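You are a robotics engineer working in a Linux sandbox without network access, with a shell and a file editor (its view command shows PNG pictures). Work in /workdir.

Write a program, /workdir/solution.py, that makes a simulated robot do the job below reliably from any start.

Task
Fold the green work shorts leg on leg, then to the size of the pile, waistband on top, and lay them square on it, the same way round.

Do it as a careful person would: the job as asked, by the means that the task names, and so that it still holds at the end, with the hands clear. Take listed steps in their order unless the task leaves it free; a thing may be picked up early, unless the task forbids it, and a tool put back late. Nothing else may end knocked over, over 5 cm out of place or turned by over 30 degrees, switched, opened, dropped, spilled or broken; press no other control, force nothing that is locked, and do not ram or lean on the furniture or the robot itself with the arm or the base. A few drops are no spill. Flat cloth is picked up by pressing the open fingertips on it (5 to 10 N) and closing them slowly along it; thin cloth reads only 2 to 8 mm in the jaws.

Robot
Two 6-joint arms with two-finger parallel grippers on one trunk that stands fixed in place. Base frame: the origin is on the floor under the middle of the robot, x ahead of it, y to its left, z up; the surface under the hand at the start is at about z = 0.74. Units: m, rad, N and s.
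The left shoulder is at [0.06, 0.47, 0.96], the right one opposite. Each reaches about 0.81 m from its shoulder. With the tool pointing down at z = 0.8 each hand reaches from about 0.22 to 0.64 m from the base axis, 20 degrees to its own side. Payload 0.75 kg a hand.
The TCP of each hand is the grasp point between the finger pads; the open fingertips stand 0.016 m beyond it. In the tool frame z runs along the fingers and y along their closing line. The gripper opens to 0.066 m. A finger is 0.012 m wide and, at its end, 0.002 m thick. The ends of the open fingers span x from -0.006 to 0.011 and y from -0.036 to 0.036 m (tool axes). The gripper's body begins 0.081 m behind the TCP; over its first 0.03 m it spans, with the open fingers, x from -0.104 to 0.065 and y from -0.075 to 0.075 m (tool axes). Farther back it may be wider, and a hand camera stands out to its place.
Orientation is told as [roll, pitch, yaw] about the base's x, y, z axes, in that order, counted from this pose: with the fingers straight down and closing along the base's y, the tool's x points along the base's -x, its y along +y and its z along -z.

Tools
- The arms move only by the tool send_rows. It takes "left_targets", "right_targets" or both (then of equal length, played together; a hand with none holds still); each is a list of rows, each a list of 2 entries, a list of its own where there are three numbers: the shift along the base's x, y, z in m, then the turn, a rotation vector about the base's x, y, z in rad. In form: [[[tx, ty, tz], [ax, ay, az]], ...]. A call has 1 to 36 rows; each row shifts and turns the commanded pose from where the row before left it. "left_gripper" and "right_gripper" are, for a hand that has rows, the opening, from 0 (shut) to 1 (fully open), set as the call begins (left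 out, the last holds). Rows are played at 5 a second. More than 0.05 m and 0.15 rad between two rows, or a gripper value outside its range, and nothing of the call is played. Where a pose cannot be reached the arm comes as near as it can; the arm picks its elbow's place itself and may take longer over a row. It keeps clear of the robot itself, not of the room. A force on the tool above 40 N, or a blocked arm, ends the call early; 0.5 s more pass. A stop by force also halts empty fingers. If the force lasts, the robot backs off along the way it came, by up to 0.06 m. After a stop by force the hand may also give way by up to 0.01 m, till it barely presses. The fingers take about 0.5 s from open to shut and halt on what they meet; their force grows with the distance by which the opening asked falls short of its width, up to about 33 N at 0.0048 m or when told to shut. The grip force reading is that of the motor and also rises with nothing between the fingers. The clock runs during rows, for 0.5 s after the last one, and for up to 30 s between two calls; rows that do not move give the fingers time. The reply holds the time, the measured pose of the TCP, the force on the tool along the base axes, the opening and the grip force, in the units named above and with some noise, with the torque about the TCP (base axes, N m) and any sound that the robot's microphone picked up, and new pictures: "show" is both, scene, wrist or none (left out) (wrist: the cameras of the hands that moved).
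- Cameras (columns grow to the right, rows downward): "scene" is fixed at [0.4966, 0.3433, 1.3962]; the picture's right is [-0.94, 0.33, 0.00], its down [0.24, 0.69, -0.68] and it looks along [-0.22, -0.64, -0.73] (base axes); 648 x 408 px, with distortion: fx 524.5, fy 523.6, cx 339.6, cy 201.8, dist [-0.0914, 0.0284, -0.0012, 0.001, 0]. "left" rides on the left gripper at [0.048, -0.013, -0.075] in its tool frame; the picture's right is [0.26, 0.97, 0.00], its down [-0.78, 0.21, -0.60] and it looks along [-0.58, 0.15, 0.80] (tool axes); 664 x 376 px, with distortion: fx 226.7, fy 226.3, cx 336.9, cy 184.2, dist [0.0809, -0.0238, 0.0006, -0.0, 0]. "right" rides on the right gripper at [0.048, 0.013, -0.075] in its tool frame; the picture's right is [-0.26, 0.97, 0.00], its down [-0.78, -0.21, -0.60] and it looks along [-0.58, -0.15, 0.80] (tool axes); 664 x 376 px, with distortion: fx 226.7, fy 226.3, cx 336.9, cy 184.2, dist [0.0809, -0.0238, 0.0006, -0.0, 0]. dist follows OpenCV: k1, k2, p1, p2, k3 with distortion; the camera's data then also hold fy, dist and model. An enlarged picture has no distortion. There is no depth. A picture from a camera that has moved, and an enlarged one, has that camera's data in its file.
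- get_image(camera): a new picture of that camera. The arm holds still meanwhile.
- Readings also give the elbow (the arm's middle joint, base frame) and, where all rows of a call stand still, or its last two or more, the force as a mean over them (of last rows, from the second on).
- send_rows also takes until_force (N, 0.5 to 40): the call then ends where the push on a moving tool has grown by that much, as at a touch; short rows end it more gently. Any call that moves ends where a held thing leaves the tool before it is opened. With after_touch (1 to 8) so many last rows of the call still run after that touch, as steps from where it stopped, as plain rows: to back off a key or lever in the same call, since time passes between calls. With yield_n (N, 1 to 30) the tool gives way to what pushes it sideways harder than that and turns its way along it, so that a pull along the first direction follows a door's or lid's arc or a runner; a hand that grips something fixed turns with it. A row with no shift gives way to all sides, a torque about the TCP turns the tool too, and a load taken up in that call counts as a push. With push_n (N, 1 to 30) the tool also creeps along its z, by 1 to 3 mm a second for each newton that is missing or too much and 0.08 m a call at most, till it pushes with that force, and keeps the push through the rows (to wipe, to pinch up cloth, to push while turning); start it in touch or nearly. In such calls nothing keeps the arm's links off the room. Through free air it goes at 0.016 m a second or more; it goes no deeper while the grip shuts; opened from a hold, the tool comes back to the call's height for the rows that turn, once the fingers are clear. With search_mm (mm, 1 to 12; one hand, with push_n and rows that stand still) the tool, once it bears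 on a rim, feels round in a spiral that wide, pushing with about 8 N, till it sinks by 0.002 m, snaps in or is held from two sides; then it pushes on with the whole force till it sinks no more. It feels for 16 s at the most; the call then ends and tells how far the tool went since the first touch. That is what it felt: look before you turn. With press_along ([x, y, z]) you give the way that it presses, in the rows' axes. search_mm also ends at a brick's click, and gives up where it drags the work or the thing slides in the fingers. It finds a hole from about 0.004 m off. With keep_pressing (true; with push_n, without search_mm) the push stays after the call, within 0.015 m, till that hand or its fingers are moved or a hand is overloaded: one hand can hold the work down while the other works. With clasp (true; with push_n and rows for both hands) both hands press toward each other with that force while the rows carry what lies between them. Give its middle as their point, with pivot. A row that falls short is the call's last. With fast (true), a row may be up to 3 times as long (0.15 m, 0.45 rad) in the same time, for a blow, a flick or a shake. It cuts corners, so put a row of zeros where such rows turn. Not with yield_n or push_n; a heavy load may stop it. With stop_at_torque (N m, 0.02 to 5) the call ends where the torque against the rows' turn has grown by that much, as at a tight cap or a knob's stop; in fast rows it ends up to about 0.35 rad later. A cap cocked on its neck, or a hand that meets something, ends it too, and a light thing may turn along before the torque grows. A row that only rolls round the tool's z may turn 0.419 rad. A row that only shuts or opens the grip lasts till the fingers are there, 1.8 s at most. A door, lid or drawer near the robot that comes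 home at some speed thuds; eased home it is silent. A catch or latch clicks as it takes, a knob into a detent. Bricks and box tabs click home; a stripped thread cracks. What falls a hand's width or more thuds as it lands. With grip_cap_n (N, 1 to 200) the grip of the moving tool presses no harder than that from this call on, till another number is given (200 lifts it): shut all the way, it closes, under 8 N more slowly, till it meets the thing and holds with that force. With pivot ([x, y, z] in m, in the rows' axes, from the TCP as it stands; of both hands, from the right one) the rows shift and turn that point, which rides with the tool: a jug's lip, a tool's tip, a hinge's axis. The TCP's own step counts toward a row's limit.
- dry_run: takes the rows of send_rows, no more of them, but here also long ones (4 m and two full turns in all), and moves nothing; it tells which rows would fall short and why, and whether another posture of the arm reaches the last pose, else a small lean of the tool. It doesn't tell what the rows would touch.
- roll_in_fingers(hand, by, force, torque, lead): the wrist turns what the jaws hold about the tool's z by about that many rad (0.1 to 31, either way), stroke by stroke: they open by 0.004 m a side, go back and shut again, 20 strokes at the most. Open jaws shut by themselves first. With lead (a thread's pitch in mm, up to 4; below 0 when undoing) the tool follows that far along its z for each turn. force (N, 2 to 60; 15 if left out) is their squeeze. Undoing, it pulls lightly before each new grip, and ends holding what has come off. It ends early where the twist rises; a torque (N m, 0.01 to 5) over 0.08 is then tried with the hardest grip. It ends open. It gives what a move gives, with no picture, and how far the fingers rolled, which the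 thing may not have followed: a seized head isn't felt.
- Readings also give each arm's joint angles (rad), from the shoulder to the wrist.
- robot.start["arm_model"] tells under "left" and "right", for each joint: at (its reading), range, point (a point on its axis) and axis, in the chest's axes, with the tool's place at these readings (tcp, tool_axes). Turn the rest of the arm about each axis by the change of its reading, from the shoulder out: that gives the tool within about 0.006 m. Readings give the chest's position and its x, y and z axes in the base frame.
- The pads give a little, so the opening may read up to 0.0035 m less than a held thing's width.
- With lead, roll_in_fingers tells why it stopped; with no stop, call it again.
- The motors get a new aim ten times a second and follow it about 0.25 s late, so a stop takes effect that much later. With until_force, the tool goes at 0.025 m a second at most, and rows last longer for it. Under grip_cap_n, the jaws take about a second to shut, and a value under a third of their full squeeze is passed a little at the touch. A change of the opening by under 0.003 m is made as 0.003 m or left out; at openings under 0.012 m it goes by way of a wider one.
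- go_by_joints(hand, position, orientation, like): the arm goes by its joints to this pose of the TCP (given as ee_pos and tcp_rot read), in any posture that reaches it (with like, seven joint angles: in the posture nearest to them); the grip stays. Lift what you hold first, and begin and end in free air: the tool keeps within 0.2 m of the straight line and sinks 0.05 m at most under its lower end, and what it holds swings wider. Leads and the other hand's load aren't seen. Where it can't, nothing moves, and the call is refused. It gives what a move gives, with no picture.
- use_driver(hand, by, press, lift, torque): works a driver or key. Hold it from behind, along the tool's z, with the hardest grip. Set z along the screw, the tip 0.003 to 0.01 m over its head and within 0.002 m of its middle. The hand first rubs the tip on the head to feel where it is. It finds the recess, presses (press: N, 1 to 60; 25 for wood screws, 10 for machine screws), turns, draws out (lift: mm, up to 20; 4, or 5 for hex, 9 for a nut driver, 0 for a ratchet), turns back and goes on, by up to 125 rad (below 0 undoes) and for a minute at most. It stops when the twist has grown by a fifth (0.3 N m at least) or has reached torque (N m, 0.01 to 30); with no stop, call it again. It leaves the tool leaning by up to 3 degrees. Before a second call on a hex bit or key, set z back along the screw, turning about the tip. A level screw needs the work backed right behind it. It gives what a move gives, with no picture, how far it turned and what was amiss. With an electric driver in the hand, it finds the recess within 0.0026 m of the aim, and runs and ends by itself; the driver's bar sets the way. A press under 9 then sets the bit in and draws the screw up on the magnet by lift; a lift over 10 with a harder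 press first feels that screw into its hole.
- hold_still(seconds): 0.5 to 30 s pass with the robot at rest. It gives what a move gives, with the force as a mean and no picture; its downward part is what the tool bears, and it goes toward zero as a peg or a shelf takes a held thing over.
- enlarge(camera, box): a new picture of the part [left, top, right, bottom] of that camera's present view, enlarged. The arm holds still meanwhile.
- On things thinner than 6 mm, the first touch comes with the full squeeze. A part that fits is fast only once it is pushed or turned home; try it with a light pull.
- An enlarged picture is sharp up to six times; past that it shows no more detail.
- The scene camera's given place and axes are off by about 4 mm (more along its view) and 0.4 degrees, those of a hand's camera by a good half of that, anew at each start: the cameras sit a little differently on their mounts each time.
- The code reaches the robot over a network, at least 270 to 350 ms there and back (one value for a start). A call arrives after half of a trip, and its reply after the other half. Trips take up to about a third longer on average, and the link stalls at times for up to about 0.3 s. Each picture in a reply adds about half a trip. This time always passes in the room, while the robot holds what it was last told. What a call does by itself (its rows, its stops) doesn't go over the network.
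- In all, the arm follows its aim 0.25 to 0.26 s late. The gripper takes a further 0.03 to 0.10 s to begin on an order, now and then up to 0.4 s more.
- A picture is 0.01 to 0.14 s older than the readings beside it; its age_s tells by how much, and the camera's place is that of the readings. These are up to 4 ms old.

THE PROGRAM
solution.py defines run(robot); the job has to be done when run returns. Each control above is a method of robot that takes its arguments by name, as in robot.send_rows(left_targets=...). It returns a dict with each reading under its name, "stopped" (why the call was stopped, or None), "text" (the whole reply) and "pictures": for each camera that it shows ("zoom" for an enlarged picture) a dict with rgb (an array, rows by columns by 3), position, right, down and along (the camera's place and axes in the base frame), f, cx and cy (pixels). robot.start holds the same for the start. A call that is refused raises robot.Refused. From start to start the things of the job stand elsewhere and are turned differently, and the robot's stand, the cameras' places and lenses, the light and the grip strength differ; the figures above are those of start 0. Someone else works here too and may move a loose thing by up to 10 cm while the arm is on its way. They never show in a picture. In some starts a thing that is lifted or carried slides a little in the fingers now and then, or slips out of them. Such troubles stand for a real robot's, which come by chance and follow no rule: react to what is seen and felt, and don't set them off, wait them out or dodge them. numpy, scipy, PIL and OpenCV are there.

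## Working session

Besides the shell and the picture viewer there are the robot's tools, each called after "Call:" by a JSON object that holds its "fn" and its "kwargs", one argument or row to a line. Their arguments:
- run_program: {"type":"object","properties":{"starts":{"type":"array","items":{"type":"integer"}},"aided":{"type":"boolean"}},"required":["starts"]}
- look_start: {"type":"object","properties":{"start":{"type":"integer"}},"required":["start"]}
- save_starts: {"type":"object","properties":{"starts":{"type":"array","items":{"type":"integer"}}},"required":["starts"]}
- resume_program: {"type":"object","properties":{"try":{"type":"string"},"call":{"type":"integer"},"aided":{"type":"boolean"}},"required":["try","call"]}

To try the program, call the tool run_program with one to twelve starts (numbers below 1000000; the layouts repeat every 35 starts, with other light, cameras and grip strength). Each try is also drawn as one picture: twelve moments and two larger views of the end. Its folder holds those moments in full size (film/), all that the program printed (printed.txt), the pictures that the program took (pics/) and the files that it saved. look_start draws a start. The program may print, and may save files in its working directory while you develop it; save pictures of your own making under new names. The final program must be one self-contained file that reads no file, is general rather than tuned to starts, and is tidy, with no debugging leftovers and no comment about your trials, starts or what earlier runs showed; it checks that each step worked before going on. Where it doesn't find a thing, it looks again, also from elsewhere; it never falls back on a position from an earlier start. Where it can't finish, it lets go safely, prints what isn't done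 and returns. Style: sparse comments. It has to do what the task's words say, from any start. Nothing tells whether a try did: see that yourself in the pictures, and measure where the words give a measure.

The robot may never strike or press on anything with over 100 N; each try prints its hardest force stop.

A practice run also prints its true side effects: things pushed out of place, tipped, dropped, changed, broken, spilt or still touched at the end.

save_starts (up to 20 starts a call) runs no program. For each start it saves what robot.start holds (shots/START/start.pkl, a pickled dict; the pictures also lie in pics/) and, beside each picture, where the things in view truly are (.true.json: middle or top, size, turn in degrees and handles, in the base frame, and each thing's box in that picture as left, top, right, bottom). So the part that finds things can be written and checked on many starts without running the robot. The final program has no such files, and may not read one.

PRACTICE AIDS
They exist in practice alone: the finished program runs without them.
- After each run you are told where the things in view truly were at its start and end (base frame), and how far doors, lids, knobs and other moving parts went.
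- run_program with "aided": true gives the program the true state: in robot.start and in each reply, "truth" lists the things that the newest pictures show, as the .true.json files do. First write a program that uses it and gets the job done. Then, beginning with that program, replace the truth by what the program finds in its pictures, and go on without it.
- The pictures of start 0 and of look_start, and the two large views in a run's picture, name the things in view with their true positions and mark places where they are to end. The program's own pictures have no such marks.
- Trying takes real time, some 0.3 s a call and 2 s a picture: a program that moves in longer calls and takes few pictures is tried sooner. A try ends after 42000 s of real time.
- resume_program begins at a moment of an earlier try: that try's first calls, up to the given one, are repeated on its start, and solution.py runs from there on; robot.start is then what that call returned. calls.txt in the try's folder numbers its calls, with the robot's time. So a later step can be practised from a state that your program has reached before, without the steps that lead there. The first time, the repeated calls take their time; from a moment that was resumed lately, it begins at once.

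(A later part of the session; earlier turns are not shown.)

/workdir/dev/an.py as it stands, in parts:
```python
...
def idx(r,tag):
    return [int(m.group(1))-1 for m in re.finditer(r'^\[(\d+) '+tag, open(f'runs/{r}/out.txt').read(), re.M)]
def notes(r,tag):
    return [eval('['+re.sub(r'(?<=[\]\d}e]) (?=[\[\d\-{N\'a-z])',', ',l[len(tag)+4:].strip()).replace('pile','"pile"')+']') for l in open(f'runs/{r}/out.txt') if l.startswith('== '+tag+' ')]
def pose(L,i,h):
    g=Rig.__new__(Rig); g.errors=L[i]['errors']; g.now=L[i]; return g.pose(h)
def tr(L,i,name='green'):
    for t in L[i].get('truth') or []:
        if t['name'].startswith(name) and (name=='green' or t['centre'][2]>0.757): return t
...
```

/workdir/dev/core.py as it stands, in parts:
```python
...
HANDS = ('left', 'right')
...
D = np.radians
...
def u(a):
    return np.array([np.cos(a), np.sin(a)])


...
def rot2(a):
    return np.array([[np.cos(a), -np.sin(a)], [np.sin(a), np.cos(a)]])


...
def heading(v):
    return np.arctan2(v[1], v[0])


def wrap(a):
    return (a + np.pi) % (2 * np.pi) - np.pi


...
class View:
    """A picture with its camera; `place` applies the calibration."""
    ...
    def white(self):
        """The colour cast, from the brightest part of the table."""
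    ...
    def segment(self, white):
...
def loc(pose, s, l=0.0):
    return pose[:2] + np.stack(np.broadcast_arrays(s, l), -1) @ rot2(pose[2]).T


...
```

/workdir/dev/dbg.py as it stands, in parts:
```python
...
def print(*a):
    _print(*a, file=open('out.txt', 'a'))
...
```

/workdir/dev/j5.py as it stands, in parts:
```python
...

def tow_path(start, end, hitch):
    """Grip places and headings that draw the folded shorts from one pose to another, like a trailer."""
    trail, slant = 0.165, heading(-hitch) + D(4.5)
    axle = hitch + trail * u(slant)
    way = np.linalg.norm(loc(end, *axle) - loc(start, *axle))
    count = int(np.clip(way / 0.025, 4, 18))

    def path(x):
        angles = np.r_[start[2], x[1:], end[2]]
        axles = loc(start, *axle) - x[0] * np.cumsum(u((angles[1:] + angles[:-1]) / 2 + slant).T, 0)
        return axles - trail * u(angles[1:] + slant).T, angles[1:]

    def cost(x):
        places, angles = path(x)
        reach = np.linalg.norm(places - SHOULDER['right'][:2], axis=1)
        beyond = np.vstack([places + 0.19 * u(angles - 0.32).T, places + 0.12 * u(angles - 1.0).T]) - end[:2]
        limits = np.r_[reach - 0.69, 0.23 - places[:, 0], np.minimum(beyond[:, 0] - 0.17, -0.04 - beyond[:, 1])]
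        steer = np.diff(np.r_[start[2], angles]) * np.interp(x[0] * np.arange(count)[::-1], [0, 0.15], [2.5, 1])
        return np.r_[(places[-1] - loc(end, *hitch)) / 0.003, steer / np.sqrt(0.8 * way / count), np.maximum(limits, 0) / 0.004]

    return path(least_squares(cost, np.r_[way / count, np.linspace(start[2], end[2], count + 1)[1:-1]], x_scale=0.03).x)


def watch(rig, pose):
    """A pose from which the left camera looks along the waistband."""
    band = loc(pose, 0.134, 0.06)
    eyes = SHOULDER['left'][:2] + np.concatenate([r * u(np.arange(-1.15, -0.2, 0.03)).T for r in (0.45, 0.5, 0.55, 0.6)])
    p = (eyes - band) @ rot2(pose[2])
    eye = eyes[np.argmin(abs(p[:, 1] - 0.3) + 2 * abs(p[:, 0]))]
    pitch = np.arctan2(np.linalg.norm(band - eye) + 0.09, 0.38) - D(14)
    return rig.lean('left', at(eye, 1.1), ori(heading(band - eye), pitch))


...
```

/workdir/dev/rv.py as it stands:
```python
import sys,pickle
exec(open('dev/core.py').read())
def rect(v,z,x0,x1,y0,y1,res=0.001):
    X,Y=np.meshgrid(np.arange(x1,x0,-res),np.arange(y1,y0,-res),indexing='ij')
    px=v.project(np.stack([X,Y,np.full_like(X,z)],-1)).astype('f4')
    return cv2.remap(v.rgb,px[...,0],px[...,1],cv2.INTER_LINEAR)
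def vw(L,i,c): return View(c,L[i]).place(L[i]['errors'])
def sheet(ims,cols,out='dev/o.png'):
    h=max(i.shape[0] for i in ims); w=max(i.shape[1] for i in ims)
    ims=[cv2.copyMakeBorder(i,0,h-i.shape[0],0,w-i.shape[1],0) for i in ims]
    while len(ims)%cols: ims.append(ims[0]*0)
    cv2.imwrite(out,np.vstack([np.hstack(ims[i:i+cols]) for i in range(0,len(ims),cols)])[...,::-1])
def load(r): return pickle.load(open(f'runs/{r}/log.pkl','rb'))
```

View /workdir/dev/o.png

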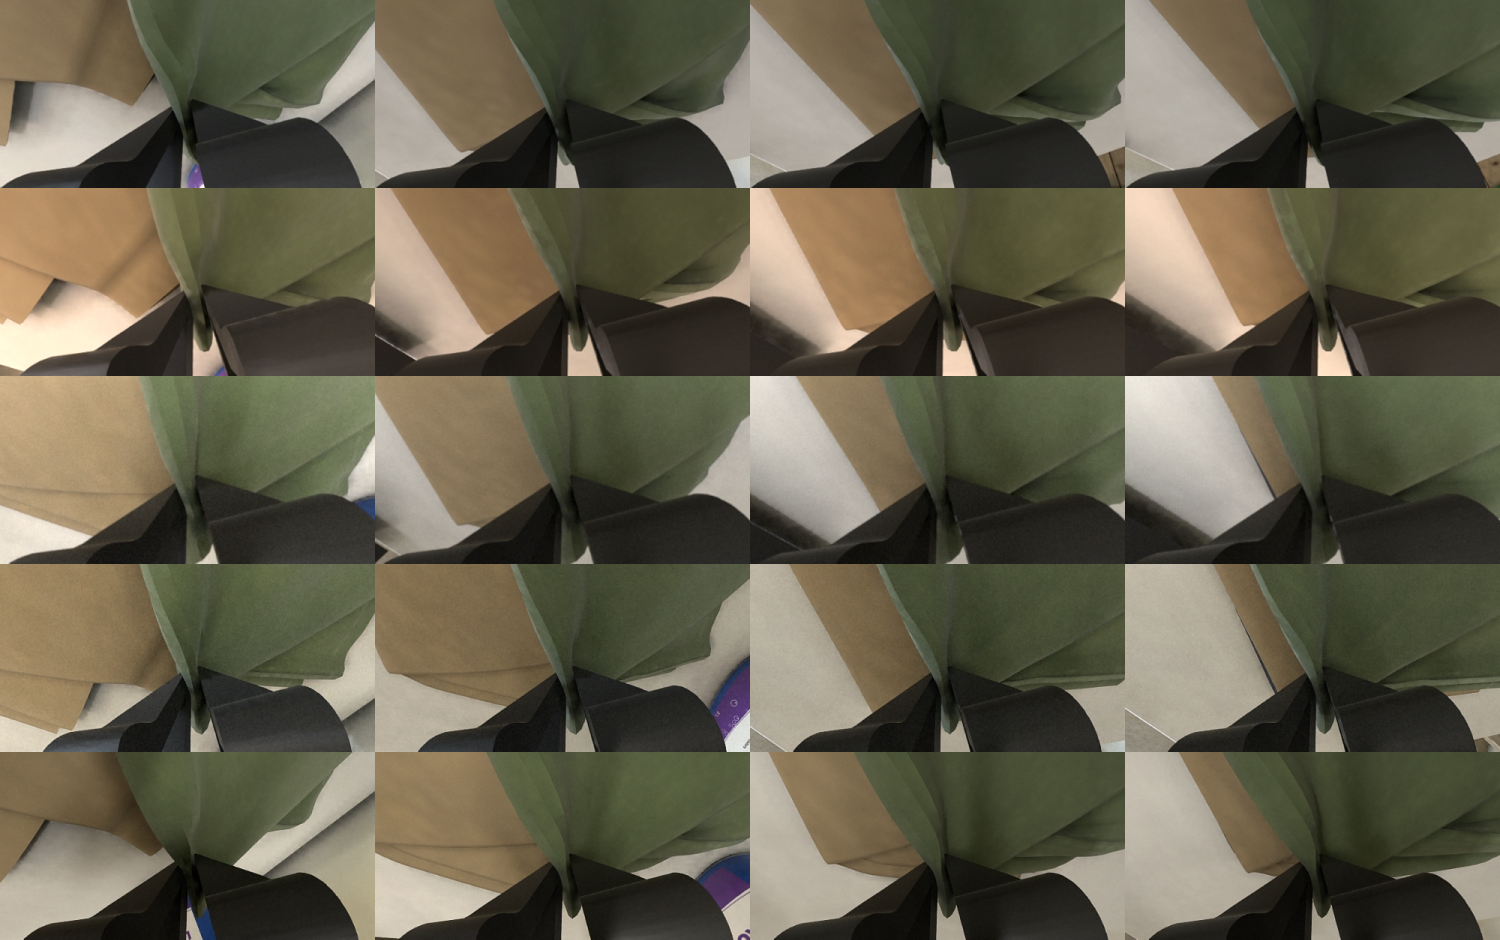

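```bash
cd /workdir; cat > /tmp/q1.py <<'E'
exec(open('dev/an.py').read())
import glob
DATA=[]
for b in sys.argv[1:]:
  for d in sorted(glob.glob(f'runs/{b}_start*'),key=lambda d:int(d.split('start')[1])):
    r=d[5:]; L=load(r); NN=pickle.load(open(d+'/notes.pkl','rb')); N={a[0]:(i,a) for i,a in NN[::-1]}
    if 'end' not in N or idx(r,'hover<take_corner'): continue
    W={}
    for h in HANDS:
        k=[i for i in range(len(L)) if h in L[i]['pictures']][0]; W[h]=View(h,L[k]).white()
    ip=N['package'][0]-1
    T=[(i-1,a) for i,a in NN if a[0]=='tow']
    P=[tr(L,i,'folded') for i in range(len(L)) if tr(L,i,'folded')]
    def slim(v):
        d={k:x for k,x in v.__dict__.items() if k not in('light','J')}; return d
    ie=N['end'][0]-1
    DATA.append(dict(r=r,pile=np.array(N['halved'][1][5]),P=P[0],P1=P[-1],pk=np.array(N['package'][1][1]),size=np.array(N['package'][1][2]),slant=N['package'][1][3],hitch=np.array(T[0][1][1]),t0=tr(L,ip),tip0=pose(L,ip,'right')[0],
      pre=[slim(vw(L,i,'left').segment(W['left'])) for i in idx(r,'look<lay_on_pile')],
      st=[dict(v=slim(vw(L,i,'left').segment(W['left'])),vr=slim(vw(L,i,'right').segment(W['right'])),tip=pose(L,i,'right')[0],ang=D(a[4]),band=a[5],t=tr(L,i)) for i,a in T],
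      end=N['end'][1][1:],te=tr(L,ie)))
pickle.dump(DATA,open('/tmp/q.pkl','wb')); print(len(DATA))
E
python3 /tmp/q1.py 021 022 023 024
cat > /tmp/q0.py <<'E'
exec(open('dev/an.py').read())
mm=lambda x:np.round(1000*np.nan_to_num(np.array(x,float),nan=.999)).astype(int).tolist()
DATA=pickle.load(open('/tmp/q.pkl','rb'))
def V(d):
    v=View.__new__(View); v.__dict__.update(d); return v
E
cat > /tmp/q2.py <<'E'
exec(open('/tmp/q0.py').read())
rows=[]
for d in DATA:
    if d['r'][:3]=='021' or d['P']['yaw']-d['P1']['yaw']>2: continue
    pk,h=d['pk'],d['hitch']; t0=d['t0']
    loc0=lambda q:(np.array(q)[:2]-pk[:2])@rot2(pk[2])
    out=[]
    for s in d['st']:
        p=np.r_[s['tip'][:2]-rot2(s['ang'])@h,s['ang']]; l=lambda q:(np.array(q)[:2]-p[:2])@rot2(p[2])
        t=s['t']; out.append(np.r_[l(t['centre'])-loc0(t0['centre']),l(t['neck'])-loc0(t0['neck']),l(t['own_corners'][0])-loc0(t0['own_corners'][0]),l(t['own_corners'][1])-loc0(t0['own_corners'][1])] if t else np.full(8,np.nan))
    t=d['te']; out.append(np.r_[l(t['centre'])-loc0(t0['centre']),l(t['neck'])-loc0(t0['neck']),l(t['own_corners'][0])-loc0(t0['own_corners'][0]),l(t['own_corners'][1])-loc0(t0['own_corners'][1])])
    rows.append(out)
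    P=d['P']; Pp=np.r_[P['centre'][:2],D(P['yaw']+90)]
    print(d['r'],'pile err',mm((d['pile'][:2]-Pp[:2])@rot2(Pp[2])),round(np.degrees(d['pile'][2]-Pp[2]),1),'c0',mm(loc0(t0['centre'])),'c',*[mm(o[:2]) for o in out],'goal err',mm((p[:2]-d['pile'][:2])@rot2(d['pile'][2])),round(np.degrees(p[2]-d['pile'][2]),1),'end',mm(d['end'][0]),round(d['end'][1],1))
A=np.array(rows)
for k in range(6): print(k+1,mm(np.nanmean(A[:,k],0)),mm(np.nanstd(A[:,k],0)))
E
python3 /tmp/q2.py
```

```text
47
022_start0 pile err [2, -1] -0.1 c0 [-20, 12] c [0, -12] [-5, -11] [-11, 0] [-9, 2] [-5, 4] [-6, 4] goal err [1, 3] 0.5 end [-9, 8] 1.6
022_start1 pile err [0, -5] 0.0 c0 [-20, 9] c [-11, 1] [-4, -2] [-1, 6] [-2, 12] [0, 14] [0, 14] goal err [0, 3] 0.5 end [-7, 8] 0.3
022_start3 pile err [0, -2] 0.0 c0 [-17, 13] c [1, -9] [0, -10] [-3, -3] [1, 0] [3, 2] [3, 2] goal err [0, 3] 0.5 end [0, 2] 0.2
022_start6 pile err [-1, -6] -0.2 c0 [-19, 9] c [6, -7] [5, -4] [-1, 7] [1, 11] [5, 12] [4, 13] goal err [3, 1] 0.5 end [4, 10] 0.2
022_start7 pile err [1, 1] -0.3 c0 [-21, 11] c [-18, -4] [-5, -10] [-6, -3] [-8, 1] [-7, 2] [-8, 2] goal err [1, 2] 0.5 end [-12, 7] 0.3
022_start9 pile err [1, -5] -0.6 c0 [-20, 15] c [-9, 4] [2, 0] [3, 9] [2, 17] [1, 22] [1, 22] goal err [-1, 4] 0.5 end [-6, 20] 5.0
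022_start11 pile err [1, 0] -0.3 c0 [-10, 14] c [-12, -8] [1, -19] [-8, -6] [-7, -1] [-3, -1] [-3, -1] goal err [2, 1] 0.5 end [0, 4] 0.0
022_start17 pile err [-3, 2] -0.9 c0 [-15, 15] c [7, -17] [-1, -15] [-7, -5] [-5, -2] [-1, -2] [-2, -2] goal err [0, 3] 0.5 end [-5, 9] -0.6
022_start19 pile err [4, -4] 0.2 c0 [-17, 6] c [13, -13] [-3, 6] [-5, 6] [-6, 14] [-6, 16] [-6, 16] goal err [-2, 5] 0.5 end [-8, 16] 2.8
022_start28 pile err [2, 0] 0.2 c0 [-17, 9] c [-20, -5] [-4, -12] [-5, -4] [-4, 1] [-2, 1] [-3, 2] goal err [-3, 6] 0.5 end [-6, 6] 2.2
022_start31 pile err [2, 0] -0.9 c0 [-18, 21] c [1, -7] [0, -8] [-5, -2] [-7, 8] [-6, 11] [-6, 11] goal err [2, 5] 0.5 end [-4, 23] 2.9
023_start35 pile err [0, -1] 0.2 c0 [-23, 16] c [7, -15] [-4, -9] [-7, 1] [-5, 2] [-1, 4] [-1, 4] goal err [4, -1] -2.0 end [-7, 6] -1.7
023_start39 pile err [-3, 2] -0.9 c0 [-18, 7] c [-13, -5] [-1, -13] [-2, -5] [-2, -2] [0, 0] [-1, 0] goal err [7, -3] -2.0 end [-1, 3] -1.6
023_start43 pile err [-4, 0] -0.2 c0 [-19, 14] c [4, -17] [-8, -9] [-4, -6] [2, -4] [4, -4] [4, -4] goal err [4, -1] -2.0 end [2, -2] -6.2
023_start44 pile err [1, -10] -0.7 c0 [-14, 18] c [-7, 4] [1, -1] [-6, 10] [-4, 16] [-1, 17] [-1, 18] goal err [8, -3] -2.0 end [2, 13] 3.5
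023_start48 pile err [-2, -2] 0.2 c0 [-19, 12] c [7, -14] [2, -15] [-4, -3] [0, 2] [10, -3] [9, -3] goal err [4, 0] -2.0 end [3, -4] -6.5
023_start51 pile err [-1, 2] -0.8 c0 [-25, 6] c [-15, 0] [-10, 2] [-9, 11] [-6, 13] [-4, 15] [-4, 15] goal err [5, -5] -2.0 end [-8, 10] -1.3
023_start54 pile err [1, -6] 0.0 c0 [-17, 8] c [22, -16] [-1, 2] [-3, 5] [-8, 14] [-7, 18] [-7, 18] goal err [7, -4] -2.0 end [4, 7] 4.5
023_start57 pile err [2, -1] -1.6 c0 [-20, 16] c [-9, -7] [4, -13] [-2, -5] [4, -3] [6, -4] [5, -4] goal err [2, 0] -2.0 end [2, 3] -4.3
023_start58 pile err [-3, -2] -0.1 c0 [-16, 7] c [-17, 1] [-11, 0] [-6, 2] [-9, 10] [-8, 14] [-9, 15] goal err [10, 2] -2.0 end [-5, 12] -0.3
023_start61 pile err [-1, 1] -0.3 c0 [-12, 16] c [-8, -7] [-6, -11] [-10, -1] [-9, 4] [-6, 8] [-6, 8] goal err [4, -3] -2.0 end [-1, 8] -0.1
023_start66 pile err [1, -4] -0.9 c0 [-19, 14] c [6, -13] [2, -9] [-7, -2] [-6, 7] [-5, 10] [-5, 10] goal err [8, -3] -2.0 end [7, 7] -0.3
023_start68 pile err [-2, 4] 0.1 c0 [-21, 9] c [-20, -6] [-5, -11] [-8, 0] [-7, 2] [-5, 5] [-5, 5] goal err [1, 0] -2.0 end [-13, 6] -1.1
024_start4 pile err [-3, 2] -1.1 c0 [-18, 0] c [-18, -4] [-5, -8] [-5, -4] [-2, 0] [-1, 3] [-2, 2] goal err [7, -9] -7.0 end [0, -9] -3.3
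024_start7 pile err [1, 1] -0.3 c0 [-21, 15] c [-14, -5] [-6, -8] [-2, -5] [-3, -2] [-3, 0] [-3, 0] goal err [-4, 8] 3.0 end [-14, 15] 3.1
024_start8 pile err [-2, 0] -0.6 c0 [-13, 12] c [-2, -16] [-7, -12] [-8, -9] [-10, -1] [-11, 6] [-12, 6] goal err [-4, 7] 3.0 end [-14, 11] 7.4
024_start9 pile err [1, -5] -0.5 c0 [-19, 14] c [4, -1] [6, -3] [0, 7] [1, 14] [5, 16] [5, 16] goal err [14, -12] -7.0 end [12, 2] -4.7
024_start13 pile err [-2, -2] -0.4 c0 [-16, 13] c [-2, -5] [1, -10] [-6, 0] [-7, 6] [-2, 6] [-3, 7] goal err [0, 4] 3.0 end [-9, 11] 2.6
024_start16 pile err [-1, -3] -1.4 c0 [-25, 11] c [-7, -1] [0, -4] [-3, 2] [1, 5] [4, 6] [4, 6] goal err [12, -14] -7.0 end [5, -5] -7.5
024_start19 pile err [4, -4] 0.3 c0 [-19, 9] c [20, -18] [4, 0] [-3, 6] [-5, 11] [-6, 13] [-7, 13] goal err [9, -12] -7.0 end [2, -2] -0.9
024_start22 pile err [-1, -2] -1.1 c0 [-12, 15] c [-25, -4] [-6, -6] [-8, -3] [-7, 2] [-6, 4] [-7, 5] goal err [-7, 11] 3.0 end [-14, 16] 3.1
024_start23 pile err [2, -3] 0.0 c0 [-20, 13] c [-18, 1] [-4, -6] [-5, 0] [-6, 8] [-3, 10] [-4, 10] goal err [-3, 10] 3.0 end [-12, 16] 2.3
024_start26 pile err [0, -2] -0.8 c0 [-16, 15] c [-6, -7] [-4, -11] [-3, -2] [-3, 5] [-2, 9] [-3, 9] goal err [-6, 11] 3.0 end [-8, 20] 2.7
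024_start33 pile err [-2, 4] -0.3 c0 [-23, 13] c [-7, -9] [0, -15] [-9, -3] [-2, -3] [0, -1] [-1, -1] goal err [12, -8] -7.0 end [-3, 0] -9.8
1 [-5, -7, -7, -12, -19, -8, -21, -5] [12, 6, 21, 19, 8, 11, 11, 9]
2 [-2, -7, -5, -18, -19, -8, -21, -5] [4, 6, 7, 9, 8, 9, 11, 11]
3 [-5, 0, -17, -3, -7, 0, -2, -2] [3, 5, 6, 8, 8, 8, 12, 12]
4 [-4, 5, -14, 7, 2, 7, 10, 2] [4, 6, 5, 10, 7, 9, 12, 13]
5 [-2, 7, -8, 11, 7, 11, 16, 6] [5, 7, 9, 11, 6, 10, 12, 13]
6 [-2, 7, -8, 11, 7, 10, 16, 6] [5, 7, 9, 11, 6, 10, 12, 13]
```

```bash
cd /workdir; python3 /tmp/h1.py 024 | cut -d'|' -f2- | cut -c1-200
```

```text
 end [271, 316] [0, -7] -3.5 | true [273, 333] w/f/s/o [27, -32, -4, 20] top 0.814 
 end [278, 297] [-1, -8] -2.3 | true [283, 304] w/f/s/o [2, 4, -28, 15] top 0.81 
 end [278, 296] [-9, 8] 1.5 | true [274, 303] w/f/s/o [-9, 5, 1, -14] top 0.809 
 end [275, 299] [-9, 12] 4.6 | true [270, 318] w/f/s/o [-8, 0, 15, -14] top 0.814 ile (they lie 0.015 m and 5 degrees off the pile).
 end [295, 307] [0, 4] -0.6 | true [295, 317] w/f/s/o [13, 4, -10, 9] top 0.813 
 end [271, 309] [-8, 7] 2.6 | true [263, 320] w/f/s/o [-8, -7, 8, -5] top 0.816 
 end [282, 309] [-4, 2] -2.4 | true [285, 325] w/f/s/o [1, 6, -6, 14] top 0.813 
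 end [270, 301] [2, -2] -0.9 | true [280, 310] w/f/s/o [8, -5, -14, 6] top 0.819 
 end [278, 302] [-10, 14] 1.8 | true [276, 319] w/f/s/o [-5, 3, 9, -7] top 0.81 
 end [270, 305] [-12, 14] 1.8 | true [266, 312] w/f/s/o [-12, 0, 6, -12] top 0.813 
 end [274, 300] [-6, 17] 1.8 | true [271, 307] w/f/s/o [-3, -4, 8, -18] top 0.815 ile (they lie 0.018 m and 2 degrees off the pile).
 end [266, 289] [-10, -1] -5.8 | true [293, 319] w/f/s/o [-1, 17, -3, 5] top 0.804 le (they lie 0.010 m and -6 degrees off the pile).
mean [277, 316, 0, -1, -1, 0, 0] sd [10, 8, 11, 11, 12, 13, 3]
```

View /workdir/dev/o.png

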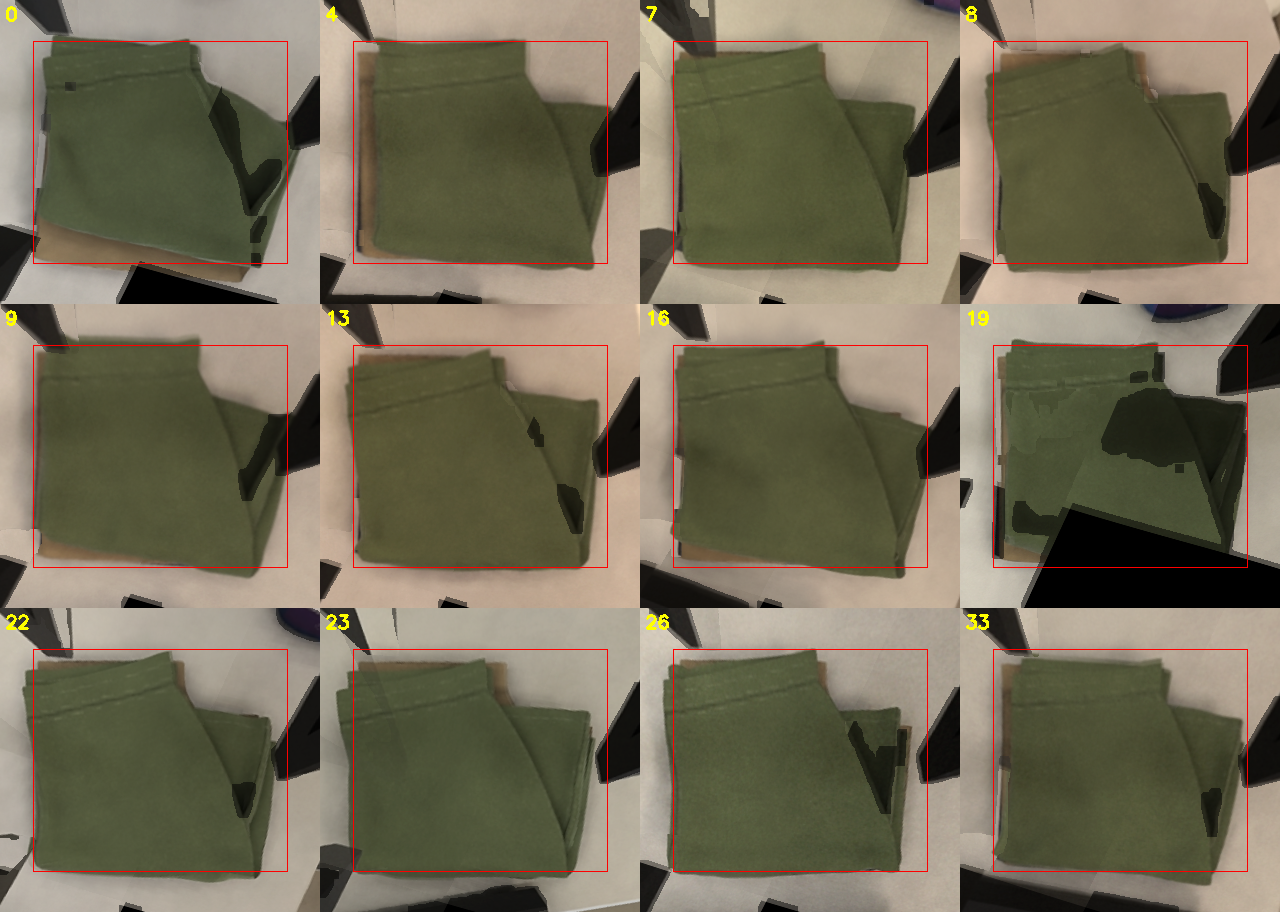

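```bash
cd /workdir; cat > /tmp/q3.py <<'E'
exec(open('/tmp/q0.py').read())
S=[]
for d in DATA:
    b=d['r'][:3]; n=int(d['r'][9:])
    if b=='021' or d['P']['yaw']-d['P1']['yaw']>2: continue
    lead={'022':(-0.001,0.004,D(0.5)),'023':(0.003,-0.001,D(-2))}.get(b)
    if b=='024':
        a=D(-5 if n in(19,33,4,0,9,16) else 5); lead=(0.003-0.09*a,-0.001+0.11*a,D(-2)+a)
    P=d['P1']; t=d['te']
    q=(np.array(t['corners']+t['own_corners']+[t['neck']])[:,:2]-P['centre'][:2])@rot2(D(P['yaw']+90))
    S.append((d['r'],(q-lead[:2])@rot2(lead[2])))
def edges(x):
    E=[]
    for r,q in S:
        p=q@rot2(x[2]).T+x[:2]; lo,hi=p.min(0),p.max(0); E.append([hi[0]-.139,-.139-lo[0],hi[1]-.1585,-.1585-lo[1],*(hi-lo)])
    return np.array(E)
res=[]
for a in np.arange(-3,4.1,1):
    best=None
    for s in np.arange(-0.008,0.0081,0.001):
        for l in np.arange(-0.008,0.0081,0.001):
            E=edges(np.array([s,l,D(a)]))[:,:4]; m=np.maximum(E-0.013,-0.025-E)
            c=(1/(1+np.exp(-m/0.003))).max(1).mean()
            if best is None or c<best[0]: best=(c,s,l,E)
    E=edges(np.array([*best[1:3],D(a)]))
    print(a,round(best[0],3),mm(best[1:3]),'mean',mm(E.mean(0)),'sd',mm(E.std(0)),'fail',[S[i][0] for i in np.nonzero((np.maximum(E[:,:4]-0.015,-0.025-E[:,:4])>0).any(1))[0]])
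E
python3 /tmp/q3.py
```

```text
-3.0 0.259 [0, -1] mean [1, 3, -6, -1, 282, 310] sd [9, 7, 7, 7, 11, 10] fail ['023_start43', '023_start48', '023_start51']
-2.0 0.211 [0, -1] mean [-1, 1, -7, -2, 278, 308] sd [8, 8, 8, 7, 11, 10] fail ['023_start43', '023_start48', '023_start51']
-1.0 0.191 [0, 0] mean [-2, -1, -7, -3, 275, 307] sd [8, 8, 8, 7, 10, 10] fail ['022_start31', '023_start43', '023_start48', '023_start51']
0.0 0.18 [-1, 0] mean [-4, -2, -6, -4, 273, 307] sd [8, 8, 9, 7, 10, 11] fail ['022_start9', '022_start19', '022_start31']
1.0 0.182 [-1, -1] mean [-4, -3, -6, -3, 271, 308] sd [8, 8, 9, 8, 9, 11] fail ['022_start9', '022_start19', '022_start31']
2.0 0.195 [0, -1] mean [-3, -4, -4, -4, 271, 309] sd [7, 9, 10, 8, 8, 11] fail ['022_start9', '022_start19', '022_start31']
3.0 0.214 [0, -2] mean [-3, -4, -3, -3, 271, 310] sd [7, 9, 10, 7, 8, 11] fail ['022_start9', '022_start19', '022_start31']
4.0 0.237 [1, -3] mean [-1, -4, -3, -3, 272, 312] sd [7, 9, 10, 7, 8, 11] fail ['022_start9', '022_start19', '022_start31', '023_start68']
```

```bash
cd /workdir; cat > /tmp/q4.py <<'E'
exec(open('/tmp/q0.py').read())
X=[];Y=[];names=[]
for d in DATA:
    if d['r'][:3]=='021' or d['P']['yaw']-d['P1']['yaw']>2: continue
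    st=d['st']; a=np.degrees([s['ang']-st[-1]['ang'] for s in st]); fin=np.degrees(st[-1]['ang']-d['pile'][2])
    band=[np.nan if s['band'] is None else np.degrees(s['band'][1]) for s in st]
    err=d['end'][1]-fin
    p=np.r_[st[-1]['tip'][:2]-rot2(st[-1]['ang'])@d['hitch'],st[-1]['ang']]
    sh=np.array(d['end'][0])-(p[:2]-d['pile'][:2])@rot2(d['pile'][2])
    print(d['r'],round(np.degrees(d['pile'][2])),'ang',a[:4].round().astype(int).tolist(),'band',mm(np.array(band)/1000),'hitch',mm(d['hitch']),'size',mm(d['size']),'slant %.1f'%np.degrees(d['slant']),'| err %.1f'%err,mm(sh))
    X.append([*a[:4],*np.nan_to_num(band[:2],nan=-3),*(1000*d['hitch']),*(1000*d['size']),np.degrees(d['slant']),np.degrees(d['pile'][2]),fin,np.degrees(d['pk'][2])]); Y.append([err,*(1000*sh)])
X=np.array(X);Y=np.array(Y); nm='a1 a2 a3 a4 b1 b2 hs hl len wid slant pile fin pk'.split()
import itertools
for k,yn in enumerate(('theta','s','l')):
    y=Y[:,k]; print(yn,y.mean().round(1),y.std().round(2))
    for m in (1,2,3):
        R=[]
        for c in itertools.combinations(range(len(nm)),m):
            A=np.c_[X[:,c]-X[:,c].mean(0),np.ones(len(y))]; H=A@np.linalg.pinv(A); e=(y-H@y)/(1-np.diag(H)); R.append((round(np.sqrt((e**2).mean()),2),[nm[i] for i in c],(np.linalg.pinv(A)@y).round(2).tolist()))
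        print('  ',*sorted(R)[:2])
E
python3 /tmp/q4.py | cut -c1-200
```

```text
022_start0 -10 ang [48, 27, 4, -1] band [-6, -6, 999, 999, 999] hitch [-118, -92] size [281, 300] slant 0.3 | err 1.1 [-10, 5]
022_start1 8 ang [30, 19, 8, 3] band [1, -4, -3, -2, -4] hitch [-117, -98] size [278, 304] slant 1.0 | err -0.2 [-7, 5]
022_start3 -2 ang [45, 26, 9, 2] band [-4, -4, -3, 999, 999] hitch [-110, -92] size [283, 308] slant 1.8 | err -0.3 [0, 0]
022_start6 -5 ang [57, 28, 8, -1] band [-4, -5, 999, 999, 999] hitch [-106, -95] size [281, 296] slant 4.0 | err -0.3 [1, 9]
022_start7 21 ang [31, 21, 9, 4] band [4, -4, -3, 0, 999] hitch [-118, -94] size [275, 306] slant 1.1 | err -0.2 [-12, 5]
022_start9 -4 ang [47, 27, 16, 6] band [4, -2, -5, 999, 999] hitch [-109, -91] size [278, 317] slant 2.9 | err 4.5 [-5, 17]
022_start11 -7 ang [47, 30, 11, 1] band [2, -9, -2, 1, 999] hitch [-102, -92] size [277, 306] slant 0.6 | err -0.5 [-2, 3]
022_start17 -3 ang [53, 18, 4, 0] band [-9, -9, -2, 0, 999] hitch [-103, -90] size [272, 298] slant 2.6 | err -1.1 [-6, 6]
022_start19 -8 ang [67, 34, 23, 10] band [-12, -1, -4, 1, 1] hitch [-113, -95] size [285, 291] slant 0.4 | err 2.3 [-6, 10]
022_start28 -7 ang [44, 31, 16, 7] band [5, -4, -1, 0, 999] hitch [-109, -94] size [282, 292] slant 0.8 | err 1.7 [-3, 1]
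022_start31 -17 ang [55, 38, 23, 7] band [-2, -3, -5, 999, 3] hitch [-109, -90] size [276, 316] slant 2.8 | err 2.4 [-6, 18]
023_start35 -10 ang [52, 29, 6, 0] band [-11, 999, 999, -1, 999] hitch [-118, -90] size [281, 309] slant 2.4 | err 0.3 [-11, 7]
023_start39 2 ang [38, 21, 10, 4] band [2, -5, -2, -1, 999] hitch [-114, -93] size [280, 293] slant 1.6 | err 0.4 [-8, 5]
023_start43 -18 ang [40, 14, 2, 0] band [-9, -2, 999, 999, -4] hitch [-119, -82] size [291, 309] slant 0.4 | err -4.2 [-2, -1]
023_start44 -4 ang [52, 25, 10, 1] band [1, -5, 999, 999, 0] hitch [-118, -92] size [283, 318] slant 2.9 | err 5.5 [-6, 16]
023_start48 -7 ang [52, 29, 6, -3] band [-7, -7, 999, 7, 999] hitch [-115, -85] size [276, 309] slant 1.1 | err -4.5 [-1, -4]
023_start51 21 ang [31, 15, 2, 1] band [-3, -6, -1, -2, -3] hitch [-132, -88] size [294, 306] slant 1.8 | err 0.7 [-13, 15]
023_start54 -8 ang [68, 36, 23, 8] band [-11, -1, -6, 999, 5] hitch [-111, -100] size [282, 296] slant 1.8 | err 6.5 [-3, 11]
023_start57 24 ang [46, 23, 8, 4] band [-1, -7, 0, -1, -3] hitch [-109, -88] size [276, 308] slant 1.1 | err -2.3 [0, 3]
023_start58 -10 ang [46, 20, 17, 9] band [4, -2, -4, 0, 999] hitch [-118, -101] size [278, 288] slant -0.2 | err 1.7 [-14, 10]
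023_start61 0 ang [50, 26, 12, 4] band [-1, -5, -3, -2, -2] hitch [-109, -93] size [276, 317] slant 2.2 | err 1.9 [-6, 11]
023_start66 -17 ang [57, 40, 20, 5] band [-6, -5, 999, 999, 999] hitch [-111, -95] size [290, 306] slant 1.6 | err 1.7 [-1, 10]
023_start68 10 ang [37, 23, 8, 4] band [3, -5, -1, 1, 999] hitch [-123, -94] size [280, 299] slant 0.2 | err 0.9 [-14, 7]
024_start4 2 ang [43, 32, 20, 10] band [6, -1, -1, 1, 999] hitch [-112, -106] size [280, 282] slant 1.0 | err 3.7 [-7, 0]
024_start7 21 ang [29, 19, 10, 5] band [3, -3, -3, 1, 999] hitch [-119, -89] size [276, 316] slant 2.0 | err 0.1 [-10, 7]
024_start8 -19 ang [57, 38, 25, 12] band [-4, -1, 2, 999, 999] hitch [-115, -92] size [274, 306] slant 1.1 | err 4.4 [-10, 4]
024_start9 -4 ang [46, 29, 14, 3] band [-3, -6, 999, 999, 999] hitch [-110, -94] size [280, 316] slant 2.4 | err 2.3 [-1, 14]
024_start13 -7 ang [45, 23, 7, -2] band [-2, -7, -5, 999, 999] hitch [-115, -91] size [272, 315] slant 1.7 | err -0.4 [-9, 6]
024_start16 21 ang [35, 20, 5, 3] band [-2, -6, -1, 0, -3] hitch [-115, -95] size [278, 311] slant 3.6 | err -0.5 [-8, 9]
024_start19 -8 ang [73, 39, 20, 10] band [-12, -3, 999, -1, 4] hitch [-108, -100] size [278, 304] slant 1.8 | err 6.1 [-6, 10]
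024_start22 25 ang [39, 22, 14, 8] band [6, -3, 0, -1, 999] hitch [-109, -88] size [272, 314] slant 1.8 | err 0.1 [-7, 4]
024_start23 -10 ang [43, 27, 17, 7] band [5, -4, -3, -1, 999] hitch [-118, -88] size [274, 314] slant -0.1 | err -0.7 [-10, 6]
024_start26 -1 ang [42, 24, 13, 6] band [-2, -4, -3, -1, 999] hitch [-108, -94] size [281, 304] slant 0.9 | err -0.3 [-2, 9]
024_start33 10 ang [42, 23, 5, 4] band [-1, -8, 2, 1, -1] hitch [-114, -92] size [278, 308] slant -0.8 | err -2.8 [-15, 8]
theta 0.9 2.55
   (1.94, ['a3'], [0.27, 0.89]) (2.15, ['hl'], [-0.34, 0.89])
   (1.79, ['a3', 'hl'], [0.2, -0.2, 0.89]) (1.83, ['a3', 'slant'], [0.28, 0.73, 0.89])
   (1.67, ['a3', 'hl', 'slant'], [0.21, -0.2, 0.71, 0.89]) (1.7, ['a3', 'hl', 'wid'], [0.19, -0.32, 0.09, 0.89])
s -6.5 4.49
   (3.6, ['hs'], [0.5, -6.49]) (4.08, ['pk'], [-1.2, -6.49])
   (2.97, ['hs', 'len'], [0.64, 0.42, -6.49]) (3.49, ['a4', 'hs'], [-0.32, 0.52, -6.49])
   (2.8, ['hs', 'hl', 'len'], [0.68, 0.26, 0.44, -6.49]) (2.8, ['hs', 'len', 'wid'], [0.67, 0.48, 0.11, -6.49])
l 7.2 5.08
   (4.9, ['slant'], [2.02, 7.24]) (5.19, ['a1'], [0.11, 7.24])
   (4.78, ['a4', 'slant'], [0.44, 2.39, 7.24]) (4.8, ['a3', 'slant'], [0.23, 2.08, 7.24])
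   (4.69, ['a3', 'hs', 'slant'], [0.31, -0.28, 2.51, 7.24]) (4.75, ['a4', 'b2', 'slant'], [0.7, -0.61, 2.59, 7.24])
```

```bash
cd /workdir; cat > /tmp/q5.py <<'E'
exec(open('/tmp/q0.py').read())
DD=[d for d in DATA if not d['P']['yaw']-d['P1']['yaw']>2]
def sim(d,x,first=1):
    trail,slant,trust,bias,kh,ks=x; st=d['st']; a=st[first]['ang']; b=st[first]['band']
    a+=trust*(b[1]+bias) if b is not None else trust*(bias-D(3))
    sl=slant+kh*(heading(-d['hitch'])-D(39.3))
    for s0,s1 in zip(st[first:],st[first+1:]):
        step=(s1['tip']-s0['tip'])[:2]/10
        for _ in range(10): a-=step@u(a+sl+np.pi/2)/trail
    return a+ks*(d['slant']-D(1.5))
def res(x,DD): return np.array([np.degrees(sim(d,x)-d['pile'][2])-d['end'][1] for d in DD])
x0=np.array([0.165,D(43.8),0.8,D(3),1,0.])
for name,S in (('all',DD),('new',[d for d in DD if d['r'][:3]!='021'])):
  print(name,'now',res(x0,S).mean().round(2),res(x0,S).std().round(2))
  for free in ([0,1],[0,1,4],[0,1,2,4],[0,1,2,3,4],[0,1,2,4,5]):
    def f(z):
        x=x0.copy(); x[free]=z; return res(x,S)
    z=least_squares(f,x0[free],x_scale=0.1).x; x=x0.copy(); x[free]=z
    print(free,(x*[1,57.3,1,57.3,1,1]).round(3),f(z).std().round(2))
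print([(d['r'][1:3]+'_'+d['r'][9:],round(e,1)) for d,e in zip(S,f(z))])
E
python3 /tmp/q5.py | cut -c1-700
```

```text
all now -0.76 2.05
[0, 1] [ 0.192 47.249  0.8    3.     1.     0.   ] 1.74
[0, 1, 4] [ 0.19  46.911  0.8    3.     0.832  0.   ] 1.73
[0, 1, 2, 4] [ 0.186 45.755  1.258  3.     0.792  0.   ] 1.66
[0, 1, 2, 3, 4] [ 0.181 47.261  1.28   4.812  0.775  0.   ] 1.66
[0, 1, 2, 4, 5] [ 0.187 45.753  1.283  3.     0.877  0.352] 1.61
new now -0.91 2.28
[0, 1] [ 0.213 51.036  0.8    3.     1.     0.   ] 1.58
[0, 1, 4] [ 0.21  50.453  0.8    3.     0.767  0.   ] 1.57
[0, 1, 2, 4] [ 0.201 48.12   1.245  3.     0.701  0.   ] 1.49
[0, 1, 2, 3, 4] [ 0.196 49.149  1.282  4.425  0.662  0.   ] 1.49
[0, 1, 2, 4, 5] [ 0.202 48.297  1.25   3.     0.792  0.398] 1.43
[('22_0', -1.9), ('22_1', 0.2), ('22_3', 1.1), ('22_6', 2.6), ('22_7', 0.4), ('22_9', -1.6), ('22_11', 0.6), ('22_17', -0.7), ('22_19', 0.7), ('22_28', -0.8), ('22_31', 1.4), ('23_35', 0.4), ('23_39', 0.3), ('23_43', 2.7), ('23_44', -4.1), ('23_48', 2.2), ('23_51', -2.2), ('23_54', -0.9), ('23_57', 0.8), ('23_58', -0.2), ('23_61', -0.7), ('23_66', 1.5), ('23_68', -2.5), ('24_4', -1.2), ('24_7', 0.6), ('24_8', -0.0), ('24_9', -1.0), ('24_13', 0.6), ('24_16', 0.8), ('24_19', -1.0), ('24_22', 0.3), ('24_23', 0.9), ('24_26', 0.4), ('24_33', -0.2)]
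```

```bash
cd /workdir; cat > /tmp/q6.py <<'E'
exec(open('/tmp/q0.py').read())
src=open('dev/j5.py').read(); exec(src[src.index('def tow_path'):src.index('def watch')])
S=[]
for d in DATA:
    b=d['r'][:3]; n=int(d['r'][9:])
    if b=='021': continue
    lead={'022':(-0.001,0.004,D(0.5)),'023':(0.003,-0.001,D(-2))}.get(b)
    if b=='024':
        a=D(-5 if n in(19,33,4,0,9,16) else 5); lead=(0.003-0.09*a,-0.001+0.11*a,D(-2)+a)
    pile=d['pile']; goal=np.r_[loc(pile,*lead[:2]),pile[2]+lead[2]]; pose=d['pk']; h=d['hitch']; path=[d['tip0'][:2]]; marks=[]; meas=[]
    for s,(rest,trust) in zip(d['st'],((0.25,0.9),(0.15,0.8))):
        places,angles=tow_path(pose,goal,h)
        ahead=np.r_[np.cumsum(np.linalg.norm(np.diff(places[::-1],axis=0),axis=1))[::-1],0]; last=np.argmin(abs(ahead-rest))
        assert abs(angles[last]-s['ang'])<0.01,(d['r'],angles[last],s['ang'])
        off=s['tip'][:2]-places[last]; path+=[p+off*(k+1)/(last+1) for k,p in enumerate(places[:last+1])]; marks.append(len(path)-1)
        a=s['ang']+(trust*(s['band'][1]+D(3)) if s['band'] else 0); pose=np.r_[s['tip'][:2]-rot2(a)@h,a]
        pts=lambda t:np.array([t['neck'],t['centre']])
        true=np.mean(d['pk'][2]+wrap(np.array([heading(x-s['tip']) for x in pts(s['t'])])-np.array([heading(q-d['tip0']) for q in pts(d['t0'])])))
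        meas.append((true,s['ang']+s['band'][1] if s['band'] else np.nan))
    S.append((d,np.array(path),marks,np.array(meas)))
def sim(item,x):
    d,path,marks,meas=item; a=d['pk'][2]; out=[]; sl=x[1]+x[2]*(heading(-d['hitch'])-D(39.3))
    for i in range(1,len(path)):
        for _ in range(4): a-=((path[i]-path[i-1])/4)@u(a+sl+np.pi/2)/x[0]
        if i in marks: out.append(a)
    return np.array(out)
for st in (0,1):
  for col in (0,1):
    f=lambda x:np.nan_to_num(np.degrees([sim(it,x)[st]-it[3][st,col] for it in S]))
    x0=np.array([0.165,D(43.8),1]); x=least_squares(f,x0,x_scale=0.1).x
    print('stage',st+1,'true' if col==0 else 'band','now',f(x0).mean().round(1),f(x0).std().round(1),(x*[1,57.3,1]).round(3),f(x).std().round(2),'trail .2/48:',f([0.2,D(48),1]).mean().round(1),f([0.2,D(48),1]).std().round(1))
f=lambda x:np.nan_to_num(np.degrees([sim(it,x)[0]-it[3][0,0] for it in S]))
print([(it[0]['r'][1:3]+'_'+it[0]['r'][9:],round(np.degrees(it[0]['pk'][2])),round(np.degrees(it[3][0,0])),round(e)) for it,e in zip(S,f(x0))])
pickle.dump([(dict(r=it[0]['r'],pk=it[0]['pk'],hitch=it[0]['hitch'],pile=it[0]['pile'],z=it[0]['st'][0]['tip'][2]),*it[1:]) for it in S],open('/tmp/q6.pkl','wb'))
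E
python3 /tmp/q6.py | cut -c1-1200
```

```text
stage 1 true now 0.8 5.1 [ 0.106 35.015  1.586] 3.36 trail .2/48: 0.6 6.1
stage 1 band now 2.2 5.4 [ 0.107 36.665  1.263] 3.92 trail .2/48: 2.0 6.4
stage 2 true now 1.5 3.6 [ 0.144 41.069  1.067] 3.2 trail .2/48: 3.3 4.8
stage 2 band now 3.5 3.8 [ 0.152 45.422  0.858] 3.63 trail .2/48: 5.1 4.6
[('22_0', 54, 35, 3), ('22_1', 55, 42, -4), ('22_3', 50, 40, 3), ('22_6', 50, 48, 4), ('22_7', 55, 57, -5), ('22_8', 50, 39, 6), ('22_9', 51, 48, -5), ('22_11', 50, 42, -2), ('22_17', 49, 43, 7), ('22_19', 53, 52, 9), ('22_28', 52, 43, -5), ('22_31', 51, 37, 1), ('23_35', 53, 34, 6), ('23_39', 53, 41, -3), ('23_43', 54, 13, 6), ('23_44', 55, 48, -3), ('23_48', 54, 37, 6), ('23_51', 57, 54, -4), ('23_54', 50, 48, 11), ('23_57', 54, 69, 0), ('23_58', 55, 39, -5), ('23_61', 54, 47, 0), ('23_66', 51, 33, 5), ('23_68', 54, 50, -4), ('24_0', 55, 34, 7), ('24_4', 53, 43, -5), ('24_7', 55, 56, -3), ('24_8', 53, 37, 4), ('24_9', 53, 34, 1), ('24_13', 54, 40, 1), ('24_16', 54, 50, -2), ('24_19', 53, 47, 11), ('24_22', 53, 74, -6), ('24_23', 55, 42, -6), ('24_26', 49, 44, 0), ('24_33', 52, 44, 0)]
```

```bash
cd /workdir; cat > /tmp/q7.py <<'E'
exec(open('/tmp/q0.py').read())
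S=pickle.load(open('/tmp/q6.pkl','rb')); by={d['r']:d for d in DATA}
IT=[]
for d0,path,marks,meas in S:
    d=by[d0['r']]; pushed=d['P']['yaw']-d['P1']['yaw']>2
    full=np.vstack([path]+[s['tip'][:2] for s in d['st'][2:]])
    k=np.linspace(0,len(full)-1,3*(len(full)-1)+1); P=np.c_[[np.interp(k,np.arange(len(full)),full[:,j]) for j in (0,1)]].T
    rest=np.linalg.norm(P-P[-1],axis=1)
    IT.append((d,P,rest,[3*m for m in marks],meas,pushed))
def run(it,x,a,i0,i1):
    d,P,rest=it[:3]; w=np.clip((rest-x[4])/(x[5]-x[4]),0,1); tr_=x[2]+(x[0]-x[2])*w; sl=x[3]+(x[1]-x[3])*w+heading(-d['hitch'])
    for i in range(i0+1,i1+1): a-=(P[i]-P[i-1])@u(a+sl[i]+np.pi/2)/tr_[i]
    return a
def res(x,full=False):
    R=[]
    for it in IT:
        d,P,rest,m,meas,pushed=it
        a1=run(it,x,d['pk'][2],0,m[0]); e1=a1-meas[0,0]
        b1=a1+0.9*np.nan_to_num(meas[0,1]+x[6]-a1); a2=run(it,x,b1,m[0],m[1]); e2=a2-meas[1,0]
        b2=a2+x[8]*np.nan_to_num(meas[1,1]+x[7]-a2); e3=0 if pushed else run(it,x,b2,m[1],len(P)-1)-d['pile'][2]-D(d['end'][1])
        R.append(np.degrees([e1,e2,e3]))
    R=np.array(R); return R if full else (R/[4,4,1.6]).ravel()
x0=np.array([0.11,D(-3.5),0.2,D(8.5),0.12,0.22,D(2),D(3),0.9])
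for free in ([],[0,1,2,3],[0,1,2,3,4,5],[0,1,2,3,6,7,8]):
    x=x0.copy()
    if free:
        def f(z):
            x[free]=z; return res(x)
        f(least_squares(f,x0[free],x_scale=0.05).x)
    R=res(x,True); print((x*[1,57.3,1,57.3,1,1,57.3,57.3,1]).round(3),R.mean(0).round(1),R.std(0).round(2))
print(np.mean([[it[2][m] for m in it[3]] for it in IT],0))
E
python3 /tmp/q7.py | cut -c1-300
```

```text
[ 0.11  -3.5    0.2    8.501  0.12   0.22   2.     3.     0.9  ] [-0.3 -0.2 -0.4] [3.55 2.12 1.66]
[ 0.114 -2.992  0.214 10.339  0.12   0.22   2.     3.     0.9  ] [-0.   0.3  0. ] [3.57 2.11 1.57]
[ 0.109 -3.858  0.23  11.816  0.053  0.255  2.     3.     0.9  ] [-0.1  0.5 -0. ] [3.51 1.96 1.51]
[ 0.112 -3.347  0.206  6.139  0.12   0.22   1.314  1.295  1.412] [-0.1  0.2 -0. ] [3.55 2.1  1.44]
[0.248 0.148]
```

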